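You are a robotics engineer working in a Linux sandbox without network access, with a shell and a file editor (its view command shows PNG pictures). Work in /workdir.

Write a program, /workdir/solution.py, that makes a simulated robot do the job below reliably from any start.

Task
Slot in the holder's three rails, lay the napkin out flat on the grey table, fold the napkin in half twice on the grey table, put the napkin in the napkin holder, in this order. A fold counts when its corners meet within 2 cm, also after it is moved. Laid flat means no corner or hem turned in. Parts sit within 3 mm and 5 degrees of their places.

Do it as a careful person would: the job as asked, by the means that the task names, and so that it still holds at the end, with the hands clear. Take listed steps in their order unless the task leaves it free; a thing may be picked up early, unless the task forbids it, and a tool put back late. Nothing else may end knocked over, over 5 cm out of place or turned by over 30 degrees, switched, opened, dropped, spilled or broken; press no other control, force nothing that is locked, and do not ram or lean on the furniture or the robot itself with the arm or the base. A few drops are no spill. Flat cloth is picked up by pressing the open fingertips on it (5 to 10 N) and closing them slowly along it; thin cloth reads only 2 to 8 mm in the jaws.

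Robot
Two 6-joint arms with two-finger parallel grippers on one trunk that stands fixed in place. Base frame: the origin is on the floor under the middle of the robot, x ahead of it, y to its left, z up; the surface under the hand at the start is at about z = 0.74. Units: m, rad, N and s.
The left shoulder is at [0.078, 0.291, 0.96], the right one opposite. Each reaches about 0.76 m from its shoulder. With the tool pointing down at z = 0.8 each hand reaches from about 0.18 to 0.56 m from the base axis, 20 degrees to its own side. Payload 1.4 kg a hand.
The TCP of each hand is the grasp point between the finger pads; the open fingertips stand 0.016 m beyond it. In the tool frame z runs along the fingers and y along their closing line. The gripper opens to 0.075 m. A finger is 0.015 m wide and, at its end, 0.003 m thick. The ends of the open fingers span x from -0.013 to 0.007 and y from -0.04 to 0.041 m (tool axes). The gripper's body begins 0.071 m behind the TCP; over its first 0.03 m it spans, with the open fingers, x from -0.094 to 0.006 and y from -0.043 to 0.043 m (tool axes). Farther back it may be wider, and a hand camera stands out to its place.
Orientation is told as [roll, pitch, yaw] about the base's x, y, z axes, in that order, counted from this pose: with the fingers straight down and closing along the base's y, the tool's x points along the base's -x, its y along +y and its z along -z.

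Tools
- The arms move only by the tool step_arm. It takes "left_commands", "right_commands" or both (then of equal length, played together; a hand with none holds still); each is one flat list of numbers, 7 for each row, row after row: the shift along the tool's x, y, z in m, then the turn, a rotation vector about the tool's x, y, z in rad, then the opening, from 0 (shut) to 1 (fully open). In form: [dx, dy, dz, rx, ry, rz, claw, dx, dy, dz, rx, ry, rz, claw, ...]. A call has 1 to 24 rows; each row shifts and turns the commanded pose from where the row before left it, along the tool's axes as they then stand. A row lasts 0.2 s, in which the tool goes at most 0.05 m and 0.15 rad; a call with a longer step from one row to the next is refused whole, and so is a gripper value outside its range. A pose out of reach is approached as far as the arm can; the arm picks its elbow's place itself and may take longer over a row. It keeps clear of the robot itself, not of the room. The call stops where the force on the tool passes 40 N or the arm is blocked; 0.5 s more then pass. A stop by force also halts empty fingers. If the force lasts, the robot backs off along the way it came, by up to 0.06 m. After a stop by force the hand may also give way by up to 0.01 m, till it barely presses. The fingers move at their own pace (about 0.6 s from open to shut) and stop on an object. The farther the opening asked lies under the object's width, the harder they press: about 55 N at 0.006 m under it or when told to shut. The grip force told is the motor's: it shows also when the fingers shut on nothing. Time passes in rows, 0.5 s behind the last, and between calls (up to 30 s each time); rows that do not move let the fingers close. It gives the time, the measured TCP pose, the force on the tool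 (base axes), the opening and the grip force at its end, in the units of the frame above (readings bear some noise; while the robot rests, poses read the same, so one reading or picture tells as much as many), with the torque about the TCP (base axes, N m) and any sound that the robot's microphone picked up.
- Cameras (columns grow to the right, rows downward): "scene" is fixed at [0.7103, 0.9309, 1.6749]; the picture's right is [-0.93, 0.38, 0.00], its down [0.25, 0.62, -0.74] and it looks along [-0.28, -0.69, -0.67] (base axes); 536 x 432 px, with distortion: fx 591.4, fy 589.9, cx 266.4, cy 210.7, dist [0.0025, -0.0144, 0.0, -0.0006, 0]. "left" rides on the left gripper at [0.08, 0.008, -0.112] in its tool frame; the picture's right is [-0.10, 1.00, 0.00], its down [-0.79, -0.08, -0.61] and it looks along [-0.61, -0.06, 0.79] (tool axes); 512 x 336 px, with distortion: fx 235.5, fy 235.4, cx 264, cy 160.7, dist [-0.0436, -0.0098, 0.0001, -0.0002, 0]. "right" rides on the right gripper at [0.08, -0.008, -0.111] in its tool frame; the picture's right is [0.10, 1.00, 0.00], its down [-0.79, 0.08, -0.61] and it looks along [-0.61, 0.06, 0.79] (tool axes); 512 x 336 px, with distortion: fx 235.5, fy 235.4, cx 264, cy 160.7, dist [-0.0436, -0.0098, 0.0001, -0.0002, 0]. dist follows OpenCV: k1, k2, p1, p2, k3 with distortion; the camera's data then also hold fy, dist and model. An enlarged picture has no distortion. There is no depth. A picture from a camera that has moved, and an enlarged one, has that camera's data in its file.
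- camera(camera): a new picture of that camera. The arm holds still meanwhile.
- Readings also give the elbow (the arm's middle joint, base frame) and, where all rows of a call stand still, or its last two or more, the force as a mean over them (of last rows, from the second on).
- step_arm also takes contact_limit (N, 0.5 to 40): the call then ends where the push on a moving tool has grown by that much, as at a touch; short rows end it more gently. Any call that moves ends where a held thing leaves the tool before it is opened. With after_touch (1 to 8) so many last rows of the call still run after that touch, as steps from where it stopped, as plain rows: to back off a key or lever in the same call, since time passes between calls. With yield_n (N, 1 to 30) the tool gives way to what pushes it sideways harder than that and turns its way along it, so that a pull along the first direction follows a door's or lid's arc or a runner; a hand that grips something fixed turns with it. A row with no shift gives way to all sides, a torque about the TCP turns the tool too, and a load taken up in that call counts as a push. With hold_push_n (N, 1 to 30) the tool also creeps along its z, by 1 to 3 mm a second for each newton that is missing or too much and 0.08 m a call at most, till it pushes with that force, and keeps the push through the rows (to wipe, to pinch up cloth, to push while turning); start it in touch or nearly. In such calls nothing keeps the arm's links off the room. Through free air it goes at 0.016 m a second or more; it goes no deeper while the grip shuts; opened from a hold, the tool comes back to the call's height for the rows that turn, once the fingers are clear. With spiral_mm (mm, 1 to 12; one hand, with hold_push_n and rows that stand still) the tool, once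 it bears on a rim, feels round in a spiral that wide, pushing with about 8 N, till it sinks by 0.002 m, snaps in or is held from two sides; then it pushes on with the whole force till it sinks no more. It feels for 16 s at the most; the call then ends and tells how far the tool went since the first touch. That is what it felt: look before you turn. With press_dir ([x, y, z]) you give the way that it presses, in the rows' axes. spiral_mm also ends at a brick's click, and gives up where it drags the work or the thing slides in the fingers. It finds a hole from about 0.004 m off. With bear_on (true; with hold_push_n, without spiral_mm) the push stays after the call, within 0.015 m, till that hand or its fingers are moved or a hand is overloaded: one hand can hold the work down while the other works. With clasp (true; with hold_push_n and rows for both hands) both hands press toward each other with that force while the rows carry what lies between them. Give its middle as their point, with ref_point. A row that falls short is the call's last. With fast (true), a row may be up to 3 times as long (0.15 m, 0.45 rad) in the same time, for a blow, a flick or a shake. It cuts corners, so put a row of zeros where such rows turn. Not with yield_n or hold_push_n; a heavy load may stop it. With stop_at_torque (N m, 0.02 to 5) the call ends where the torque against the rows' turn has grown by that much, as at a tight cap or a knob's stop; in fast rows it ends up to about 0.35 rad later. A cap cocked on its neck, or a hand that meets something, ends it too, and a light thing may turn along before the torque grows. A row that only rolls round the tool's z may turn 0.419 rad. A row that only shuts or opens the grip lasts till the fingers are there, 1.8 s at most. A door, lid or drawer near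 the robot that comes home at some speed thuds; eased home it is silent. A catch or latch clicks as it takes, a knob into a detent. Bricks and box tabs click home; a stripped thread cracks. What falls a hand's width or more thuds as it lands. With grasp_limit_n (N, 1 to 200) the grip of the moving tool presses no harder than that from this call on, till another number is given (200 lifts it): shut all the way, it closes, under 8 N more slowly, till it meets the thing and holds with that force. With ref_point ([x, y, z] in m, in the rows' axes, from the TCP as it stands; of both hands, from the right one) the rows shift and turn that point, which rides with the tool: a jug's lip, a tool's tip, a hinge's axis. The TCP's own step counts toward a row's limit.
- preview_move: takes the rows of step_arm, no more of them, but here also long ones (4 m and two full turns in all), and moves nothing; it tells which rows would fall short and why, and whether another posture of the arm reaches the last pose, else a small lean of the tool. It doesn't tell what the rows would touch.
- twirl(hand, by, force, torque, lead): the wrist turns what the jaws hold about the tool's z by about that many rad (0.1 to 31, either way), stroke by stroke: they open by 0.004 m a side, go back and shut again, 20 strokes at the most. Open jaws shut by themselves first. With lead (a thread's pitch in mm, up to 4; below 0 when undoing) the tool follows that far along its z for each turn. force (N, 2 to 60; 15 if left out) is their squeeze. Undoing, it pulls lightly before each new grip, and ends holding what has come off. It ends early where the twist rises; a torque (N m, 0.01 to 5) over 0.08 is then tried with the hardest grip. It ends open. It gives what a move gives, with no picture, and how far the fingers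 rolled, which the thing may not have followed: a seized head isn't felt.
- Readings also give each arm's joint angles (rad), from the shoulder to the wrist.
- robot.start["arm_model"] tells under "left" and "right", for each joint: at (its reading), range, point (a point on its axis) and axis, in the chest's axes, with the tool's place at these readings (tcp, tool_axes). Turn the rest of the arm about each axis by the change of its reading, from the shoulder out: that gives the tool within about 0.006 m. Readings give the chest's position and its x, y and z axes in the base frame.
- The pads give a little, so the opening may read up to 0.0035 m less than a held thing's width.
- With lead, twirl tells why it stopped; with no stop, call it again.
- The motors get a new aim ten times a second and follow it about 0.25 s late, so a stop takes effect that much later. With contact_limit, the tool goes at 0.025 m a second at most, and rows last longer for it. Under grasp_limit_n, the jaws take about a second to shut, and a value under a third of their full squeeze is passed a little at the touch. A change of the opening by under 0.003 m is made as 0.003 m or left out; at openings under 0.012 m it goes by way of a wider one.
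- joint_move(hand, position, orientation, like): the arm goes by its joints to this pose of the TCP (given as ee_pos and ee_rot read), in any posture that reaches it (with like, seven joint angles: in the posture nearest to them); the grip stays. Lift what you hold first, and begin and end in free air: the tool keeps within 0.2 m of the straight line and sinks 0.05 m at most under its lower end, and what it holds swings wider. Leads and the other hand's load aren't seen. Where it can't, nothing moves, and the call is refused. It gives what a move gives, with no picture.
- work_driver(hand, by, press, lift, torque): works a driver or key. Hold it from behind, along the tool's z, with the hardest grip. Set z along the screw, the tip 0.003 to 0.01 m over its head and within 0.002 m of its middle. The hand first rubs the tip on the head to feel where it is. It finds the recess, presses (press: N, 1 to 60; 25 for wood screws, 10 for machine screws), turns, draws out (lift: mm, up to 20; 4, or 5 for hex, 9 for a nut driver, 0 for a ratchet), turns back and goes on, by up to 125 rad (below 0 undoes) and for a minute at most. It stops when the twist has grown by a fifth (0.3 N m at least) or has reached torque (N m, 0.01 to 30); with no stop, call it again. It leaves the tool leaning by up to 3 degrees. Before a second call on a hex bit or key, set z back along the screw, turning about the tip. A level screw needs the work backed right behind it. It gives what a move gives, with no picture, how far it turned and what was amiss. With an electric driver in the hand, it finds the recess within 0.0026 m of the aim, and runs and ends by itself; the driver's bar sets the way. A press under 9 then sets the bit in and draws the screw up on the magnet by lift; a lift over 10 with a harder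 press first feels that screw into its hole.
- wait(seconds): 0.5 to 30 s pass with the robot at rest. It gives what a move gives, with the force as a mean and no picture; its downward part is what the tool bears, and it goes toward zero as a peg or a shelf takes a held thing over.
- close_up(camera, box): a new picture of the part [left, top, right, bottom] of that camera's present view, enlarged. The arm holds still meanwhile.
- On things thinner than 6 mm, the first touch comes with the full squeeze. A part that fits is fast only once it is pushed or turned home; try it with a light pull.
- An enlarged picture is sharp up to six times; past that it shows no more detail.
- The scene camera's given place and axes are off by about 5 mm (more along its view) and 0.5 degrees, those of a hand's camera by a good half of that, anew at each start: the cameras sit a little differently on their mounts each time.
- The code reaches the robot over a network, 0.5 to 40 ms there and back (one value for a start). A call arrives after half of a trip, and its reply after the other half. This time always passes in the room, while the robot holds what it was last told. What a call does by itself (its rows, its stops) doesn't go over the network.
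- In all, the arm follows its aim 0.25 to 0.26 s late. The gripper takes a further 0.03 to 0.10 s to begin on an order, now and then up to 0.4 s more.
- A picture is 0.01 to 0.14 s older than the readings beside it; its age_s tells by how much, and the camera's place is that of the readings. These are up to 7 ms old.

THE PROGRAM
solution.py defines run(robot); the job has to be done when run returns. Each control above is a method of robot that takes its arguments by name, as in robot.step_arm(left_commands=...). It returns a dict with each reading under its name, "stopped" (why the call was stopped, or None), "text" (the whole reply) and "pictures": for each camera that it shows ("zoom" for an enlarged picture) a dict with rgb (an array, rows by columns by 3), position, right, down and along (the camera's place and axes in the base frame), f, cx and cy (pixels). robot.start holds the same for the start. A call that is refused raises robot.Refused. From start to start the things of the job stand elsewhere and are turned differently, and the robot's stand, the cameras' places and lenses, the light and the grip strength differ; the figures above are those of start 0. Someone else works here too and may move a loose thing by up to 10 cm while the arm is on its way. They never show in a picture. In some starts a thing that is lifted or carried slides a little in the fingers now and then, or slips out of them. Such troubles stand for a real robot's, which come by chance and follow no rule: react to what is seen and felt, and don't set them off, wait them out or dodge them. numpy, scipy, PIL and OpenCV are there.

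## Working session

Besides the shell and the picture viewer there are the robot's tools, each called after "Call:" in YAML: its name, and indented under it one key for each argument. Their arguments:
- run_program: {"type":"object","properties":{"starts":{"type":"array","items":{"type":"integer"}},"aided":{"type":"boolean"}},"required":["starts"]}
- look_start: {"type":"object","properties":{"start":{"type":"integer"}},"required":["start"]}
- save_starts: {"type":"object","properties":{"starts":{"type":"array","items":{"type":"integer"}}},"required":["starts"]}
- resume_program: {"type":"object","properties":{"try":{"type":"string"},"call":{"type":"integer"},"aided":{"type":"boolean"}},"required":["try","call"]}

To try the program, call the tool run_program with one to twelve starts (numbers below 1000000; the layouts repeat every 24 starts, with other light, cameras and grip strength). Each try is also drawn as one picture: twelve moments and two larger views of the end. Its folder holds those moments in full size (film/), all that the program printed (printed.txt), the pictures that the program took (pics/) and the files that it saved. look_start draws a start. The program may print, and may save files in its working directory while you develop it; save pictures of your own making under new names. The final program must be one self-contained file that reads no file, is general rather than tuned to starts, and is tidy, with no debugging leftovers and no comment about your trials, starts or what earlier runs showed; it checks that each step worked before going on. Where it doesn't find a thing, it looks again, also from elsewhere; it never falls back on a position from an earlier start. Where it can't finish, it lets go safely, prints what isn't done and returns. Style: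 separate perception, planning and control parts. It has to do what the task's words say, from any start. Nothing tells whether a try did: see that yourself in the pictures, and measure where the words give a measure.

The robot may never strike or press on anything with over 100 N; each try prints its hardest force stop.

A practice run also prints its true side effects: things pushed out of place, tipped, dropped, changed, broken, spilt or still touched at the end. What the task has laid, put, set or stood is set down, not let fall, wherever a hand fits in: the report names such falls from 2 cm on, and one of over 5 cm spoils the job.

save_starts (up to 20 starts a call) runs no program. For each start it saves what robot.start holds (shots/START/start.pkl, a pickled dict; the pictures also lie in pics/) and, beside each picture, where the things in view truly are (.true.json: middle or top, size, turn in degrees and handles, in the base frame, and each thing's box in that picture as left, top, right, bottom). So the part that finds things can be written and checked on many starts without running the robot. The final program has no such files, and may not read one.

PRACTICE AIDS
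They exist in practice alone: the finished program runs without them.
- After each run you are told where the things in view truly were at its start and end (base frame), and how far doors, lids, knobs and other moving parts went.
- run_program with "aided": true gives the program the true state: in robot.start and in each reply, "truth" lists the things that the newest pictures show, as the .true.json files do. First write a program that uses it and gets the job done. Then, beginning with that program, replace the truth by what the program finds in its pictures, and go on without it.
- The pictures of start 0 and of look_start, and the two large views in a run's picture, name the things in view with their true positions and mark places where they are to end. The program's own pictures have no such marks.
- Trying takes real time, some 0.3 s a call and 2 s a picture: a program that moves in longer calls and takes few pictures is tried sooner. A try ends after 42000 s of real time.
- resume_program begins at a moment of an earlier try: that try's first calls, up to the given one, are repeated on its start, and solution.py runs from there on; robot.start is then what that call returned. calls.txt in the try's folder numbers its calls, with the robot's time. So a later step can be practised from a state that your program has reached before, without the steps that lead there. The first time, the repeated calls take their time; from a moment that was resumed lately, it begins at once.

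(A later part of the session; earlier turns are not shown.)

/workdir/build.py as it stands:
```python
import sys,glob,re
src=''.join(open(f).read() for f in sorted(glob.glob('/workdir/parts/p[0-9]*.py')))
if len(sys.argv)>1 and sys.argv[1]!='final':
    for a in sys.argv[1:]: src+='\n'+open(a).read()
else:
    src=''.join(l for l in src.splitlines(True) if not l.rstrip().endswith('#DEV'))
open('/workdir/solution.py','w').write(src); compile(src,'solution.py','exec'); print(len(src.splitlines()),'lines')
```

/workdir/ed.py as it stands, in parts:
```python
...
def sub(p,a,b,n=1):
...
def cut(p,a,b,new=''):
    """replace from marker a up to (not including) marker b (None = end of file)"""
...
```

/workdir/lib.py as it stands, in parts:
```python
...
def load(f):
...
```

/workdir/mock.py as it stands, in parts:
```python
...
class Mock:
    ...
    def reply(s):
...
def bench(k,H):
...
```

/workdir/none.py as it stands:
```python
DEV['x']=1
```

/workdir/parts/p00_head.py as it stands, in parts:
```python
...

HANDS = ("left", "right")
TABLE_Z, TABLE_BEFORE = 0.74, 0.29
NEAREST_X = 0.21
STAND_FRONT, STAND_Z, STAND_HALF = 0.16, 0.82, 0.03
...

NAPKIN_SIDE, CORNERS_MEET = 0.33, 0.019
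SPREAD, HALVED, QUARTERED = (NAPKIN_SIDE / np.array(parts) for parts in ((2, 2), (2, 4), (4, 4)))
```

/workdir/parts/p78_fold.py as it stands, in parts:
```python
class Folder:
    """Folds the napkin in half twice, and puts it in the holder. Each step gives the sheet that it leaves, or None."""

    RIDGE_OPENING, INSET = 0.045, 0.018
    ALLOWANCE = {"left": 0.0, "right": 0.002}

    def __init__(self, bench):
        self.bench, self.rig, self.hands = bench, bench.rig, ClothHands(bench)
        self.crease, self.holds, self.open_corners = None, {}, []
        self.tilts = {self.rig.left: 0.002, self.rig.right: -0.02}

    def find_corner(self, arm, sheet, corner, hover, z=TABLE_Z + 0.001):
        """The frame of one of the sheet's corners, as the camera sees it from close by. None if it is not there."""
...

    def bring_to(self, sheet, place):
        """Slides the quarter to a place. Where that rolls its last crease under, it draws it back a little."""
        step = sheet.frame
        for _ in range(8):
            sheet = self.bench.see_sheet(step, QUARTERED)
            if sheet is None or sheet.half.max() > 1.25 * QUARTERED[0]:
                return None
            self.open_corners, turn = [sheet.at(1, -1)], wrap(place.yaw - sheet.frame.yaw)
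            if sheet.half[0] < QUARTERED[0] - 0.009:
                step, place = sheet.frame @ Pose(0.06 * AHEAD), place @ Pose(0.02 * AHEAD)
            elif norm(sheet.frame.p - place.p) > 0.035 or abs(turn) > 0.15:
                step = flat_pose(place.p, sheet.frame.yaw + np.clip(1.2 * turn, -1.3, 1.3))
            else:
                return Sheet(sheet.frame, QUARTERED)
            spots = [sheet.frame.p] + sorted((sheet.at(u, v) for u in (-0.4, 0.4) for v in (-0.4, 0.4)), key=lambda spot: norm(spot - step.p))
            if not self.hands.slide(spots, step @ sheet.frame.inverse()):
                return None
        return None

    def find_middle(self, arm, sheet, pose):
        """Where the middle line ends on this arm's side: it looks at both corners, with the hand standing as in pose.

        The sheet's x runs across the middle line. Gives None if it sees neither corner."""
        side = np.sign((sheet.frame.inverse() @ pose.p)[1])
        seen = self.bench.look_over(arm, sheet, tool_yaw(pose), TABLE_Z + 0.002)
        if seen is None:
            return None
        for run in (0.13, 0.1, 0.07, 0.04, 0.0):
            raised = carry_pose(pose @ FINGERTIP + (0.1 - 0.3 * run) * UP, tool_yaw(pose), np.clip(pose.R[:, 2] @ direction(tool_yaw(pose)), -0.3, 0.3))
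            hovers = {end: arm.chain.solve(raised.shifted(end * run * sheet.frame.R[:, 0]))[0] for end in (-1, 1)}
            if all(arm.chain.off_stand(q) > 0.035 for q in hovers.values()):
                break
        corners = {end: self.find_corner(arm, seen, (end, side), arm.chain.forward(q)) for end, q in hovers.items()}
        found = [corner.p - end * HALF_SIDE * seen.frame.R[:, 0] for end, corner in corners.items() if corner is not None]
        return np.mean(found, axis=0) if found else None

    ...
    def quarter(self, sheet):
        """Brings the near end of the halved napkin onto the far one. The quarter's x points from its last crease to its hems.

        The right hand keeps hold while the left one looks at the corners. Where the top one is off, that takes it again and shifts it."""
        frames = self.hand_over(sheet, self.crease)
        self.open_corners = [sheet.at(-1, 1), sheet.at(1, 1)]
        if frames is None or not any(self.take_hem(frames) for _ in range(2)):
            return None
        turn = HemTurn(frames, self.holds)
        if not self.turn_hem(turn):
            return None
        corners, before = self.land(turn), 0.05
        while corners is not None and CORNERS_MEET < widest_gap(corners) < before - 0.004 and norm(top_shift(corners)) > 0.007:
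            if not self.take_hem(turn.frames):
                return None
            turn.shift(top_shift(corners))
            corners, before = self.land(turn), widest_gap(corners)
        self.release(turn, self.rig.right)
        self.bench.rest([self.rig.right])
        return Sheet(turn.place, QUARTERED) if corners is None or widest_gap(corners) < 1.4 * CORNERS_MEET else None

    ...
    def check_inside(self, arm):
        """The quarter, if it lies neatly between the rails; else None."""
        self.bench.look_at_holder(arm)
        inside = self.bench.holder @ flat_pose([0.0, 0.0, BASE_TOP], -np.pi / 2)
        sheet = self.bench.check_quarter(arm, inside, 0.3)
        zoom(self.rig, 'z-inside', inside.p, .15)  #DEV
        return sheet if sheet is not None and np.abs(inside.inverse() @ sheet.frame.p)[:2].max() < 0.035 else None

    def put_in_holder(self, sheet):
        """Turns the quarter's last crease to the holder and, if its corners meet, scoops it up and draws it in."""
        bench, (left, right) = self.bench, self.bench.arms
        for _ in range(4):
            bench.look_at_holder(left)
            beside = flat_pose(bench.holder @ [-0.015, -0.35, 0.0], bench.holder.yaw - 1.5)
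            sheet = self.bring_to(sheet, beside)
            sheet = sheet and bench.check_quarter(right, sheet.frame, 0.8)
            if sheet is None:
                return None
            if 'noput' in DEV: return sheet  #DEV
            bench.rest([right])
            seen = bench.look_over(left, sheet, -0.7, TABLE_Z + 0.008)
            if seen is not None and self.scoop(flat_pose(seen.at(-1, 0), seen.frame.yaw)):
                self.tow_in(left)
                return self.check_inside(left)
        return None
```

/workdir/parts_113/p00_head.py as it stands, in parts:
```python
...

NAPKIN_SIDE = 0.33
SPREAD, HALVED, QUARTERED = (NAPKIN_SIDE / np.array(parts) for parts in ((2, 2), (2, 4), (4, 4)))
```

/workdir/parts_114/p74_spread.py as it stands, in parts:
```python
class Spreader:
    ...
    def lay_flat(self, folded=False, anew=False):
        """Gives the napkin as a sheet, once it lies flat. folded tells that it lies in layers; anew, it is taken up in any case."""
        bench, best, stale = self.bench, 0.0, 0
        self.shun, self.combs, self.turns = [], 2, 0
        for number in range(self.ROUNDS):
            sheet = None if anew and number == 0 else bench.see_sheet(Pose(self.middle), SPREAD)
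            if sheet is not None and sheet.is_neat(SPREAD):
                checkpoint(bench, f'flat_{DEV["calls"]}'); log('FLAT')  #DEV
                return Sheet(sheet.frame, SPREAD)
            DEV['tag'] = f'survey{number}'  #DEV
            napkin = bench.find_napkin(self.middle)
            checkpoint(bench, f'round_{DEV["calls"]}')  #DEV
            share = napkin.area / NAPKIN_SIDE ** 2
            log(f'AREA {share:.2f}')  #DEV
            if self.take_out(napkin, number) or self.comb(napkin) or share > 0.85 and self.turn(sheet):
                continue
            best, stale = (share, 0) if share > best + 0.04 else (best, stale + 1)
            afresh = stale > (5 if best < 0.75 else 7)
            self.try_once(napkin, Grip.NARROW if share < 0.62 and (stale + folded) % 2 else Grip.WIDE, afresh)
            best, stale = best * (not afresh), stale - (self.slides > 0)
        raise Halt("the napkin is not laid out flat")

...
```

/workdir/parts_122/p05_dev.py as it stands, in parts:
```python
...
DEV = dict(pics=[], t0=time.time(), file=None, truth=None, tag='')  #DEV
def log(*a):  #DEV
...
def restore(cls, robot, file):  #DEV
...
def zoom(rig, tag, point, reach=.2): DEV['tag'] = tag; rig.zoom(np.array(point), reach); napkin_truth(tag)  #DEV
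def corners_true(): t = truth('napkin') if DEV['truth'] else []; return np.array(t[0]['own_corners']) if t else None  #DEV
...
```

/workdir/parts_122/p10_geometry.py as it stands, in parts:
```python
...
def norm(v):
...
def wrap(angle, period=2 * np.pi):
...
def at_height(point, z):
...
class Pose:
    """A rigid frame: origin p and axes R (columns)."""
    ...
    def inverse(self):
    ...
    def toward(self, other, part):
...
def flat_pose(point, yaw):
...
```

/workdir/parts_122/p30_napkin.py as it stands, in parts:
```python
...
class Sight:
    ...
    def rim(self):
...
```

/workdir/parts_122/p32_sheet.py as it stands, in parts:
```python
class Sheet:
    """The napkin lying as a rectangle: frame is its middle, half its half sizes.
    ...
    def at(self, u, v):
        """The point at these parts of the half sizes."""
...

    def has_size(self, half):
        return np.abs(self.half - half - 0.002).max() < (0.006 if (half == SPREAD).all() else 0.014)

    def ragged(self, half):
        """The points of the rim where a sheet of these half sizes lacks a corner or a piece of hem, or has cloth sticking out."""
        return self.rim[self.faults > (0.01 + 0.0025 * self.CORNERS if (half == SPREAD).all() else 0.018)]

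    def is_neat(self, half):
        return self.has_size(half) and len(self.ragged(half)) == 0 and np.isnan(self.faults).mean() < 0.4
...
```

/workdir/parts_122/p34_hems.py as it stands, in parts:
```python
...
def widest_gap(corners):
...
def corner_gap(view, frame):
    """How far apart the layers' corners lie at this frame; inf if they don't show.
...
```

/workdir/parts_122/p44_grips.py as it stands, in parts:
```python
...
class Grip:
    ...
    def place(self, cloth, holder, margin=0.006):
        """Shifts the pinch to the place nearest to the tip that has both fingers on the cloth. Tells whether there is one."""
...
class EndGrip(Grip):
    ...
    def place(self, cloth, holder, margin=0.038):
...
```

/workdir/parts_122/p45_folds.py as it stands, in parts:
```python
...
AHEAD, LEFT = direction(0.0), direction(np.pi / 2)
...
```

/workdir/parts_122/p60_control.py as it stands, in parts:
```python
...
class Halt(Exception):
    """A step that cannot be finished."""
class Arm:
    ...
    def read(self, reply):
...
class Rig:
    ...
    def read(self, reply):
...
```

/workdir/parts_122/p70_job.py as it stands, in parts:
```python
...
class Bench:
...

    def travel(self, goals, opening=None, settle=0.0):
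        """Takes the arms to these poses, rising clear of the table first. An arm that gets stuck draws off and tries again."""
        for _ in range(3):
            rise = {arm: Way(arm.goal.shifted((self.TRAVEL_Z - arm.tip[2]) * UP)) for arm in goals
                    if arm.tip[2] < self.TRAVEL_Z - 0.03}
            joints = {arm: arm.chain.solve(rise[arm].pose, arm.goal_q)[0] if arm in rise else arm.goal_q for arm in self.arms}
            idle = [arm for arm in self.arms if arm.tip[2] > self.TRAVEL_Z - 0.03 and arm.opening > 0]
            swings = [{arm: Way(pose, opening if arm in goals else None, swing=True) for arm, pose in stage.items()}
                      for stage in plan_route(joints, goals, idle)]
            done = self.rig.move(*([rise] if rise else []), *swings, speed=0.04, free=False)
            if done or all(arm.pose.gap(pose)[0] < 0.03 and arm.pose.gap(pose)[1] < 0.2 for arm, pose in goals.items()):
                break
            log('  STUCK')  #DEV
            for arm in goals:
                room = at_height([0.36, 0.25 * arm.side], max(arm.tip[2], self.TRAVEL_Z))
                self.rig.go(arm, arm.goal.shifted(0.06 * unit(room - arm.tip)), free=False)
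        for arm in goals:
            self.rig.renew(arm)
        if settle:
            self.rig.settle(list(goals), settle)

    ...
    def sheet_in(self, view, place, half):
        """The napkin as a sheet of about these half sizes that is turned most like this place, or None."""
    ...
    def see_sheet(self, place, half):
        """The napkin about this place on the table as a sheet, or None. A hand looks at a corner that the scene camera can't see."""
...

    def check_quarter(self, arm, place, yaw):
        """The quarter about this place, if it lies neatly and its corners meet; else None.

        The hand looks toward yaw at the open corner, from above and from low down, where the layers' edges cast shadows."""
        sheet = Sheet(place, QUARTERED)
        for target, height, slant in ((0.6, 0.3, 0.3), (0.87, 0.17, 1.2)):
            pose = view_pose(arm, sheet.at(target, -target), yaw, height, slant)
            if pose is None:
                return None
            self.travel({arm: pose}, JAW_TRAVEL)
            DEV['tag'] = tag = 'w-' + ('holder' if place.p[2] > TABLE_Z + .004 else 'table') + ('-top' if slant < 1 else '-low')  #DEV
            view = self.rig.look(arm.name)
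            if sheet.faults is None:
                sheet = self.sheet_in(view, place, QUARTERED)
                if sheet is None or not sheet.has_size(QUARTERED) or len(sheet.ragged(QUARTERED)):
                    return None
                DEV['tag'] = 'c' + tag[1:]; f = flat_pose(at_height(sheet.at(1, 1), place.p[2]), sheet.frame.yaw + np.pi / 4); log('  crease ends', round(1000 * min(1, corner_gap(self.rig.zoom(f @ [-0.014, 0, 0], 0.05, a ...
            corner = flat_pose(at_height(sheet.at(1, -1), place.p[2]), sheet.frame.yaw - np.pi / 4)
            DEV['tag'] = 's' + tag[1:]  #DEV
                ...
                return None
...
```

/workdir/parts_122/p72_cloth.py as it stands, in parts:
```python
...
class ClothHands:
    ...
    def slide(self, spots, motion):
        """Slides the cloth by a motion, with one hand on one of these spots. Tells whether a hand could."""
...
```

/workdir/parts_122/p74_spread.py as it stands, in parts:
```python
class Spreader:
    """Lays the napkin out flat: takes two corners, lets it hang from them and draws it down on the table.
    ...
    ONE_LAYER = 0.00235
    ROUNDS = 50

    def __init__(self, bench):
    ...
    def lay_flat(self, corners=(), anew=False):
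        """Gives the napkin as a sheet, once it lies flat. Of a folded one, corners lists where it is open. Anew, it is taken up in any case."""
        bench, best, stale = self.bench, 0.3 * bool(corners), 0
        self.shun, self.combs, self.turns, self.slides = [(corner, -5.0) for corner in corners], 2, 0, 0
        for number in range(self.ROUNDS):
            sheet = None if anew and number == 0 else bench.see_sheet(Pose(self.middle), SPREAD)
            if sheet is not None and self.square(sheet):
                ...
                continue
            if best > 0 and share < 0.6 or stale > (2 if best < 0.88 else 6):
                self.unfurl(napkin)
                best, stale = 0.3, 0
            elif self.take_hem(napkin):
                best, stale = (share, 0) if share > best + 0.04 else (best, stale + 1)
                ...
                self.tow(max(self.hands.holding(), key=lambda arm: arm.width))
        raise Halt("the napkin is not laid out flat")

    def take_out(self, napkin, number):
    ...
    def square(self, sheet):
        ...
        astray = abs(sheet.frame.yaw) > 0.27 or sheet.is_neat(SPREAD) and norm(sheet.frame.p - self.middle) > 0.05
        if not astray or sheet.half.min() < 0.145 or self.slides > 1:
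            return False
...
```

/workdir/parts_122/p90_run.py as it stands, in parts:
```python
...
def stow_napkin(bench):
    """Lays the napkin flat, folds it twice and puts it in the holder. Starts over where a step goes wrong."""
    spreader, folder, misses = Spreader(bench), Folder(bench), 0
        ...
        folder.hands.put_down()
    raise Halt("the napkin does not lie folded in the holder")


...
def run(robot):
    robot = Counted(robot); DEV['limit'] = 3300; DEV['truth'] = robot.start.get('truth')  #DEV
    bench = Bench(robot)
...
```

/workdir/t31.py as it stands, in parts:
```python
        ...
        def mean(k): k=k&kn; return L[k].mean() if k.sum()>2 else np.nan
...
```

View /workdir/view/a.png

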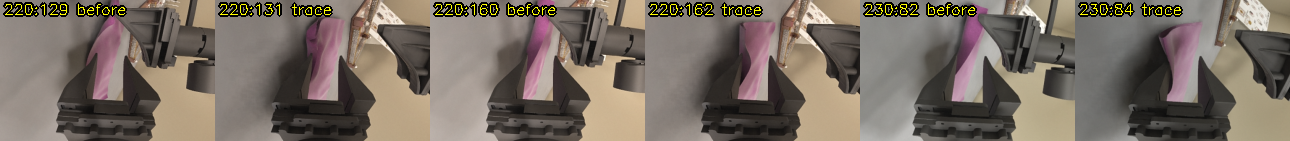

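```bash
cd /workdir && cat > e.py <<'EOF'
from ed import *
# spreader
sub('p74','''        bench, best, stale = self.bench, 0.3 * bool(corners), 0
''','''        bench, best, stale = self.bench, 0.0, 0
''')
sub('p74','''        for number in range(self.ROUNDS):
''','''        for number in itertools.count():
            if bench.out_of_time():
                raise Halt("the napkin is not laid out, folded and put in the holder")
''')
sub('p74','''            if best > 0 and share < 0.6 or stale''','''            if share < 0.6 or stale''')
sub('p74','''                best, stale = 0.3, 0
''','''                best, stale = 0.0, 0
''')
sub('p74','''        raise Halt("the napkin is not laid out flat")
''','')
sub('p74','''    ROUNDS = 50
''','')
sub('p74','''        if not astray or sheet.half.min() < 0.145 or self.slides > 1:''','''        if not astray or not sheet.is_spread() or self.slides > 1:''')
sub('p74','''        if sheet is None:
            return False
        flaps''','''        if sheet is None or not sheet.is_spread(0.13):
            return False
        flaps''')
sub('p32','''    def has_size(self, half):
        return np.abs(self.half - half - 0.002).max() < (0.006 if (half == SPREAD).all() else 0.014)
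''','''    def is_spread(self, least=0.145):
        """Whether the cloth roughly is a rectangle, of at least these half sizes."""
        return self.half.min() > least and (self.faults < 0.012).mean() > 0.35

    def has_size(self, half):
        spare = self.half - half
        return spare.max() < 0.008 and spare.min() > (-0.004 if (half == SPREAD).all() else -0.012)
''')
sub('p32','''has cloth sticking out."""
        return self.rim[self.faults > (0.01 + 0.0025 * self.CORNERS if (half == SPREAD).all() else 0.018)]''',
'''has cloth sticking out.

        The ends of a quarter's last crease may be rounded."""
        return self.rim[self.faults > (0.01 + 0.0025 * self.CORNERS if (half == SPREAD).all() else 0.018 + 0.012 * (self.RIM[:, 0] < -0.6))]''')
# checks
sub('p70','''    def check_quarter(self, arm, place, yaw):
        """The quarter about this place, if it lies neatly and its corners meet; else None.

        The hand looks toward yaw at the open corner, from above and from low down, where the layers' edges cast shadows."""
        sheet = Sheet(place, QUARTERED)
        for target, height, slant in ((0.6, 0.3, 0.3), (0.87, 0.17, 1.2)):''',
'''    def gap_at(self, arm, view, sheet, side, z):
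        """How far apart the layers end at this side of the hems of a quarter that lies so high."""
        corner = flat_pose(at_height(sheet.at(1, side), z), sheet.frame.yaw + side * np.pi / 4)
        return corner_gap(self.rig.zoom(corner @ [-0.014, 0.0, 0.0], 0.05, arm.name, view), corner)

    def check_quarter(self, arm, place, yaw, within):
        """The quarter about this place, if it lies neatly and its corners meet within so much; else None.

        The hand looks toward yaw at the open corner, from above and, for hidden layers, from low down, where gaps show wider."""
        sheet = Sheet(place, QUARTERED)
        for target, height, slant, most in ((0.6, 0.3, 0.3, within), (0.87, 0.17, 1.2, CORNERS_NEAR)):''')
cut('p70','''                DEV['tag'] = 'c' + tag[1:]; f =''','''        return Sheet(sheet.frame, QUARTERED)
''','''                DEV['tag'] = 'c' + tag[1:]  #DEV
                if self.gap_at(arm, view, sheet, 1, place.p[2]) > CORNERS_NEAR:
                    log('GAP ends 99 true 0')  #DEV
                    return None
            DEV['tag'] = 's' + tag[1:]  #DEV
            gap = self.gap_at(arm, view, sheet, -1, place.p[2])
            c = corners_true(); log('GAP', tag[2:], round(1000 * min(gap, 1)), 'true', c is not None and round(1000 * np.linalg.norm(c[:, None] - c, axis=-1).max()))  #DEV
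            if gap > most:
                return None
''')
sub('p70','''    def travel(self''','''    def out_of_time(self):
        return self.rig.reply["time_s"] > PATIENCE

    def travel(self''')
sub('p00','''NAPKIN_SIDE, CORNERS_MEET = 0.33, 0.019
''','''NAPKIN_SIDE = 0.33
CORNERS_MEET, CORNERS_NEAR = 0.018, 0.024
''')
sub('p00','''HANDS = ("left", "right")
''','''HANDS = ("left", "right")
PATIENCE = 5000.0
''')
EOF
cat ed.py; python e.py; sed -n '/def check_quarter/,/def find_napkin/p' parts/p70*; for d in runs/119* runs/116* runs/115*; do echo $d $(grep "^    t=" $d/log.txt | sed -n '1p;$p' | cut -c5-24); done 2>/dev/null | head -20
```

```text
import glob
def sub(p,a,b,n=1):
    p=glob.glob(f'/workdir/parts/{p}*.py')[0] if not p.endswith('.py') else p
    s=open(p).read(); assert s.count(a)>=1,(p,a); assert n==0 or s.count(a)==n,(p,a,s.count(a)); open(p,'w').write(s.replace(a,b))
def cut(p,a,b,new=''):
    """replace from marker a up to (not including) marker b (None = end of file)"""
    p=glob.glob(f'/workdir/parts/{p}*.py')[0] if not p.endswith('.py') else p
    s=open(p).read(); i=s.index(a); j=len(s) if b is None else s.index(b,i+1); open(p,'w').write(s[:i]+new+s[j:])
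    def check_quarter(self, arm, place, yaw, within):
        """The quarter about this place, if it lies neatly and its corners meet within so much; else None.

        The hand looks toward yaw at the open corner, from above and, for hidden layers, from low down, where gaps show wider."""
        sheet = Sheet(place, QUARTERED)
        for target, height, slant, most in ((0.6, 0.3, 0.3, within), (0.87, 0.17, 1.2, CORNERS_NEAR)):
            pose = view_pose(arm, sheet.at(target, -target), yaw, height, slant)
            if pose is None:
                return None
            self.travel({arm: pose}, JAW_TRAVEL)
            DEV['tag'] = tag = 'w-' + ('holder' if place.p[2] > TABLE_Z + .004 else 'table') + ('-top' if slant < 1 else '-low')  #DEV
            view = self.rig.look(arm.name)
            if sheet.faults is None:
                sheet = self.sheet_in(view, place, QUARTERED)
                if sheet is None or not sheet.has_size(QUARTERED) or len(sheet.ragged(QUARTERED)):
                    return None
                DEV['tag'] = 'c' + tag[1:]  #DEV
                if self.gap_at(arm, view, sheet, 1, place.p[2]) > CORNERS_NEAR:
                    log('GAP ends 99 true 0')  #DEV
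                    return None
            DEV['tag'] = 's' + tag[1:]  #DEV
            gap = self.gap_at(arm, view, sheet, -1, place.p[2])
            c = corners_true(); log('GAP', tag[2:], round(1000 * min(gap, 1)), 'true', c is not None and round(1000 * np.linalg.norm(c[:, None] - c, axis=-1).max()))  #DEV
            if gap > most:
                return None
        return Sheet(sheet.frame, QUARTERED)

    def find_napkin(self, near):
runs/119_start195 t=2.9 real=2 l n=11 t=324.2 real=647 l n
runs/119_start197 t=2.9 real=2 l n=11 t=267.6 real=648 r n
runs/119_start218 t=2.5 real=1 l n=9 t t=298.6 real=649 r n
runs/116_start179 t=2.9 real=2 l n=11 t=322.8 real=668 r n
runs/116_start180 t=2.9 real=2 l n=11 t=293.8 real=545 l n
runs/116_start181 t=2.7 real=2 l n=10 t=280.8 real=545 r n
runs/116_start182 t=3.1 real=2 l n=12 t=279.4 real=552 r n
runs/115_start179 t=2.9 real=2 l n=11 t=165.9 real=314 l n
runs/115_start180 t=2.9 real=2 l n=11 t=163.5 real=369 r n
runs/115_start181 t=2.9 real=2 l n=10 t=176.7 real=329 r n
runs/115_start182 t=3.1 real=2 l n=12 t=166.9 real=292 l n
```

```bash
cd /workdir && cat > e.py <<'EOF'
from ed import *
cut('p78','''    def bring_to(self''','''    def find_middle(self''','''    def bring_to(self, sheet, place):
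        """Slides the quarter to a place. Where that rolls its last crease under, it draws it back a little.

        The cloth may turn less than the hand, and its four sides look alike: it is taken to have turned by about two thirds."""
        expected, unrolled = sheet.frame, False
        for _ in range(8):
            sheet = self.bench.see_sheet(expected, QUARTERED)
            if sheet is None or sheet.half.max() > 1.25 * QUARTERED[0]:
                return None
            self.open_corners, turn = [sheet.at(1, -1)], wrap(place.yaw - sheet.frame.yaw)
            if sheet.half[0] < QUARTERED[0] - 0.009 and not unrolled:
                step, place, unrolled = sheet.frame @ Pose(0.06 * AHEAD), place @ Pose(0.02 * AHEAD), True
            elif norm(sheet.frame.p - place.p) > 0.035 or abs(turn) > 0.15:
                step = flat_pose(place.p, sheet.frame.yaw + np.clip(1.2 * turn, -1.3, 1.3))
            else:
                return Sheet(sheet.frame, QUARTERED)
            spots = [sheet.at(-0.25, 0.25), sheet.frame.p] + [sheet.at(u, v) for u in (-0.4, 0.4) for v in (-0.4, 0.4)]
            if not self.hands.slide(spots, step @ sheet.frame.inverse()):
                return None
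            expected = Pose(step.p, sheet.frame.toward(step, 0.65).R)
        return None

''')
sub('p78','''    RIDGE_OPENING, INSET = 0.045, 0.018
''','''    RIDGE_OPENING, INSET, MEND_FROM = 0.045, 0.018, 0.02
''')
sub('p78','''CORNERS_MEET < widest_gap(corners) <''','''self.MEND_FROM < widest_gap(corners) <''')
sub('p78','''widest_gap(corners) < 1.4 * CORNERS_MEET''','''widest_gap(corners) < 1.1 * CORNERS_NEAR''')
sub('p78','''        sheet = self.bench.check_quarter(arm, inside, 0.3)
''','''        sheet = self.bench.check_quarter(arm, inside, 0.3, CORNERS_MEET) or self.bench.check_quarter(arm, inside, 0.0, CORNERS_MEET)
''')
sub('p78','''bench.check_quarter(right, sheet.frame, 0.8)''','''bench.check_quarter(right, sheet.frame, 0.8, CORNERS_NEAR)''')
sub('p78','''"""Turns the quarter's last crease to the holder and, if its corners meet, scoops it up and draws it in."""''',
'''"""Turns the quarter's last crease to the holder and, if its corners lie near each other, scoops it up and draws it in."""''')
sub('p90','''    for _ in range(8):
''','''    while True:
''')
sub('p90','''    raise Halt("the napkin does not lie folded in the holder")
''','')
sub('p90',"""Starts over where a step goes wrong.""","""Starts over, while there is time, where a step goes wrong.""")
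sub('p90',"DEV['limit'] = 3300","DEV['limit'] = 4500")
EOF
python e.py && python build.py none.py && python - <<'EOF'
import glob,re
# how is_spread would judge recorded spread sheets
from lib import *
EOF
cat t87.py | head -30
```

```text
3255 lines
from lib import *
import re
class R: start=None; Refused=Exception
for run in sorted(glob.glob('runs/'+sys.argv[1])):
    T=open(run+'/log.txt').read()
    for part in T.split('CHECKPOINT round_')[:-1][:3]:
        ids=re.findall(r'pic (\d+) \w+ survey',part); b,_=restore(Bench,R,glob.glob(run+'/ck_round*')[0])
        D=[load(f'{run}/rec/{int(i):03d}.pkl') for i in ids]; n=Napkin([Sight(d['view']) for d in D],b.keep_out); t=time.time()
        g=choose_edge(n,b.rig.right,b.holder,[])[0]; C=np.array([x for x in D[-1]['truth'] if x['name']=='napkin'][0]['own_corners'])
        print(run[5:],round(n.area/.109,2),g.corner.point[:2],round(g.cost,2),round(g.yaw_ahead,2),[((c-g.corner.point)@g.hem*1000).round() for c in C if abs(np.cross(c-g.corner.point,g.hem)[2])<.025],round(time.time()-t,1))
```

```bash
cd /workdir && cat > t90.py <<'EOF'
from lib import *
import re, solution
solution.log=lambda *a:None
class R: start=None; Refused=Exception
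out=[]
for run in sorted(glob.glob('runs/'+sys.argv[1])):
    T=open(run+'/log.txt').read()
    if not glob.glob(run+'/ck_round*'): continue
    b,_=restore(Bench,R,glob.glob(run+'/ck_round*')[0])
    for m in re.finditer(r'\n(TURN|SLIDE-SQUARE|FLIP)',T):
        i=re.findall(r'pic (\d+) scene z-check',T[:m.start()])[-1]; d=load(f'{run}/rec/{int(i):03d}.pkl')
        s=b.sheet_in(d['view'],Pose(Spreader(b).middle),SPREAD); o=re.findall(r'check1 open (\S+)',T[:m.start()])[-1]
        out.append(f"{m[1][:2]} {o} {(s.faults<.012).mean():.2f} {s.half.min():.3f}")
print(' | '.join(sorted(out)))
EOF
python t90.py '122_*'
```

```text
  cal chi 0.0 err [0. 0. 0.]
  cal chi 0.0 err [0. 0. 0.]
SHEET [ 428. -131.] 0.01 [332. 280.] rim [18.  7.  6.  5.  5.] unseen 0 place [ 422. -125.] 0.0
SHEET [ 442. -114.] -0.05 [283. 333.] rim [11.  7.  6.  6.  6.] unseen 0 place [ 422. -125.] 0.0
SHEET [ 430. -103.] -0.05 [334. 278.] rim [14.  8.  7.  5.  5.] unseen 0 place [ 422. -125.] 0.0
  cal chi 0.0 err [0. 0. 0.]
  cal chi 0.0 err [0. 0. 0.]
SHEET [440. -99.] 0.02 [330. 326.] rim [51. 41. 28. 26. 16.] unseen 3 place [ 420. -125.] 0.0
  cal chi 0.0 err [0. 0. 0.]
  cal chi 0.0 err [0. 0. 0.]
SHEET [ 435. -117.] 0.01 [330. 286.] rim [26. 20. 20. 17. 16.] unseen 1 place [ 413. -125.] 0.0
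  cal chi 0.0 err [0. 0. 0.]
  cal chi 0.0 err [0. 0. 0.]
SHEET [ 384. -218.] 0.0 [334. 331.] rim [15. 13.  7.  7.  4.] unseen 2 place [ 385. -227.] 0.0
SHEET [ 398. -237.] -0.15 [327. 297.] rim [27. 24. 20. 19. 14.] unseen 0 place [ 385. -227.] 0.0
SHEET [ 391. -220.] -0.01 [333. 331.] rim [13. 12.  7.  6.  3.] unseen 1 place [ 385. -227.] 0.0
SHEET [ 399. -246.] -0.04 [332. 323.] rim [14. 13. 10.  8.  6.] unseen 0 place [ 385. -227.] 0.0
  cal chi 0.0 err [0. 0. 0.]
  cal chi 0.0 err [0. 0. 0.]
SHEET [ 394. -216.] -0.53 [323. 297.] rim [60. 49. 40. 37. 34.] unseen 0 place [ 387. -178.] 0.0
  cal chi 0.0 err [0. 0. 0.]
  cal chi 0.0 err [0. 0. 0.]
SHEET [ 441. -117.] 0.03 [323. 317.] rim [14.  9.  7.  6.  6.] unseen 0 place [ 435. -125.] 0.0
SHEET [ 461. -134.] -0.05 [324. 321.] rim [10.  8.  7.  6.  6.] unseen 0 place [ 435. -125.] 0.0
SHEET [ 458. -126.] 0.07 [325. 325.] rim [15.  8.  8.  7.  7.] unseen 0 place [ 435. -125.] 0.0
SHEET [ 466. -113.] 0.18 [321. 323.] rim [12. 11.  9.  9.  9.] unseen 0 place [ 435. -125.] 0.0
SHEET [ 458. -117.] -0.03 [327. 327.] rim [16. 11.  7.  7.  6.] unseen 0 place [ 435. -125.] 0.0
SHEET [ 457. -107.] -0.21 [325. 327.] rim [67. 54. 42. 39. 23.] unseen 2 place [ 435. -125.] 0.0
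  cal chi 0.0 err [0. 0. 0.]
  cal chi 0.0 err [0. 0. 0.]
SHEET [ 425. -157.] 0.14 [328. 319.] rim [47. 43. 39. 28. 23.] unseen 0 place [ 410. -125.] 0.0
SHEET [ 426. -123.] 0.34 [325. 309.] rim [63. 50. 38. 36. 19.] unseen 0 place [ 410. -125.] 0.0
  cal chi 0.0 err [0. 0. 0.]
  cal chi 0.0 err [0. 0. 0.]
SHEET [ 272. -281.] -0.58 [330. 330.] rim [197. 182. 176. 171. 166.] unseen 18 place [ 410. -129.] 0.0
SHEET [378. 143.] -0.45 [304. 330.] rim [246. 223. 215. 213. 207.] unseen 8 place [ 410. -129.] 0.0
SHEET [ 422. -135.] -0.0 [330. 326.] rim [27. 15. 12. 12. 12.] unseen 0 place [ 410. -129.] 0.0
  cal chi 0.0 err [0. 0. 0.]
  cal chi 0.0 err [0. 0. 0.]
SHEET [ 428. -143.] -0.02 [330. 327.] rim [42. 27. 21. 16. 11.] unseen 1 place [ 420. -126.] 0.0
SHEET [ 438. -101.] 0.02 [329. 329.] rim [49. 31. 29. 15. 11.] unseen 9 place [ 420. -126.] 0.0
SHEET [ 405. -104.] 0.02 [328. 328.] rim [46. 29. 27. 20.  9.] unseen 8 place [ 420. -126.] 0.0
SHEET [ 434. -126.] -0.01 [329. 323.] rim [11.  6.  5.  4.  4.] unseen 8 place [ 420. -126.] 0.0
  cal chi 0.0 err [0. 0. 0.]
  cal chi 0.0 err [0. 0. 0.]
SHEET [ 449. -154.] 0.16 [332. 320.] rim [9. 8. 8. 8. 8.] unseen 1 place [ 425. -129.] 0.0
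SHEET [262. -50.] 0.33 [329. 330.] rim [249. 236. 225. 216. 210.] unseen 13 place [ 425. -129.] 0.0
SHEET [ 456. -120.] -0.12 [329. 324.] rim [54. 38. 33. 24. 14.] unseen 5 place [ 425. -129.] 0.0
SHEET [ 439. -142.] 0.01 [331. 323.] rim [11.  7.  6.  5.  4.] unseen 2 place [ 425. -129.] 0.0
  cal chi 0.0 err [0. 0. 0.]
  cal chi 0.0 err [0. 0. 0.]
SHEET [ 398. -156.] -0.52 [316. 296.] rim [182. 171. 164. 159. 159.] unseen 0 place [ 410. -132.] 0.0
SHEET [ 439. -131.] 0.36 [329. 321.] rim [206. 204. 197. 197. 192.] unseen 1 place [ 410. -132.] 0.0
SHEET [ 409. -124.] 0.06 [333. 334.] rim [29. 10. 10.  5.  4.] unseen 0 place [ 410. -132.] 0.0
SHEET [ 312. -102.] -0.36 [330. 308.] rim [233. 228. 223. 221. 220.] unseen 1 place [ 410. -132.] 0.0
SHEET [ 432. -132.] -0.11 [331. 331.] rim [47. 29. 26. 13. 11.] unseen 0 place [ 410. -132.] 0.0
FL 0.95 1.00 0.160 | FL 0.97 0.75 0.164 | FL 0.97 0.96 0.161 | FL 0.98 0.73 0.164 | SL 0.2 0.21 0.165 | SL 0.21 0.15 0.152 | SL 0.29 0.15 0.148 | SL 0.29 0.35 0.154 | SL 0.3 0.19 0.164 | SL 0.32 0.15 0.161 | SL 0.81 0.75 0.148 | SL 0.86 0.90 0.155 | TU 0.83 0.98 0.139 | TU 0.84 0.83 0.143 | TU 0.84 0.98 0.140 | TU 0.84 1.00 0.142 | TU 0.85 0.88 0.149 | TU 0.9 0.83 0.159 | TU 0.93 0.83 0.163 | TU 0.94 0.79 0.162 | TU 0.94 0.83 0.163 | TU 0.94 0.98 0.158 | TU 0.95 0.92 0.163 | TU 0.96 0.92 0.166 | TU 0.96 0.98 0.160 | TU 0.96 1.00 0.160 | TU 0.97 0.90 0.164 | TU 0.97 0.94 0.166 | TU 0.97 0.96 0.161 | TU 0.97 0.98 0.162 | TU 0.98 0.83 0.161 | TU 0.98 0.92 0.166 | TU 0.99 0.98 0.163 | TU 0.99 0.98 0.166
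```

```bash
cd /workdir && python -c "
from ed import *
sub('p32','.mean() > 0.35','.mean() > 0.55')" && python build.py none.py
```

```text
3255 lines
```

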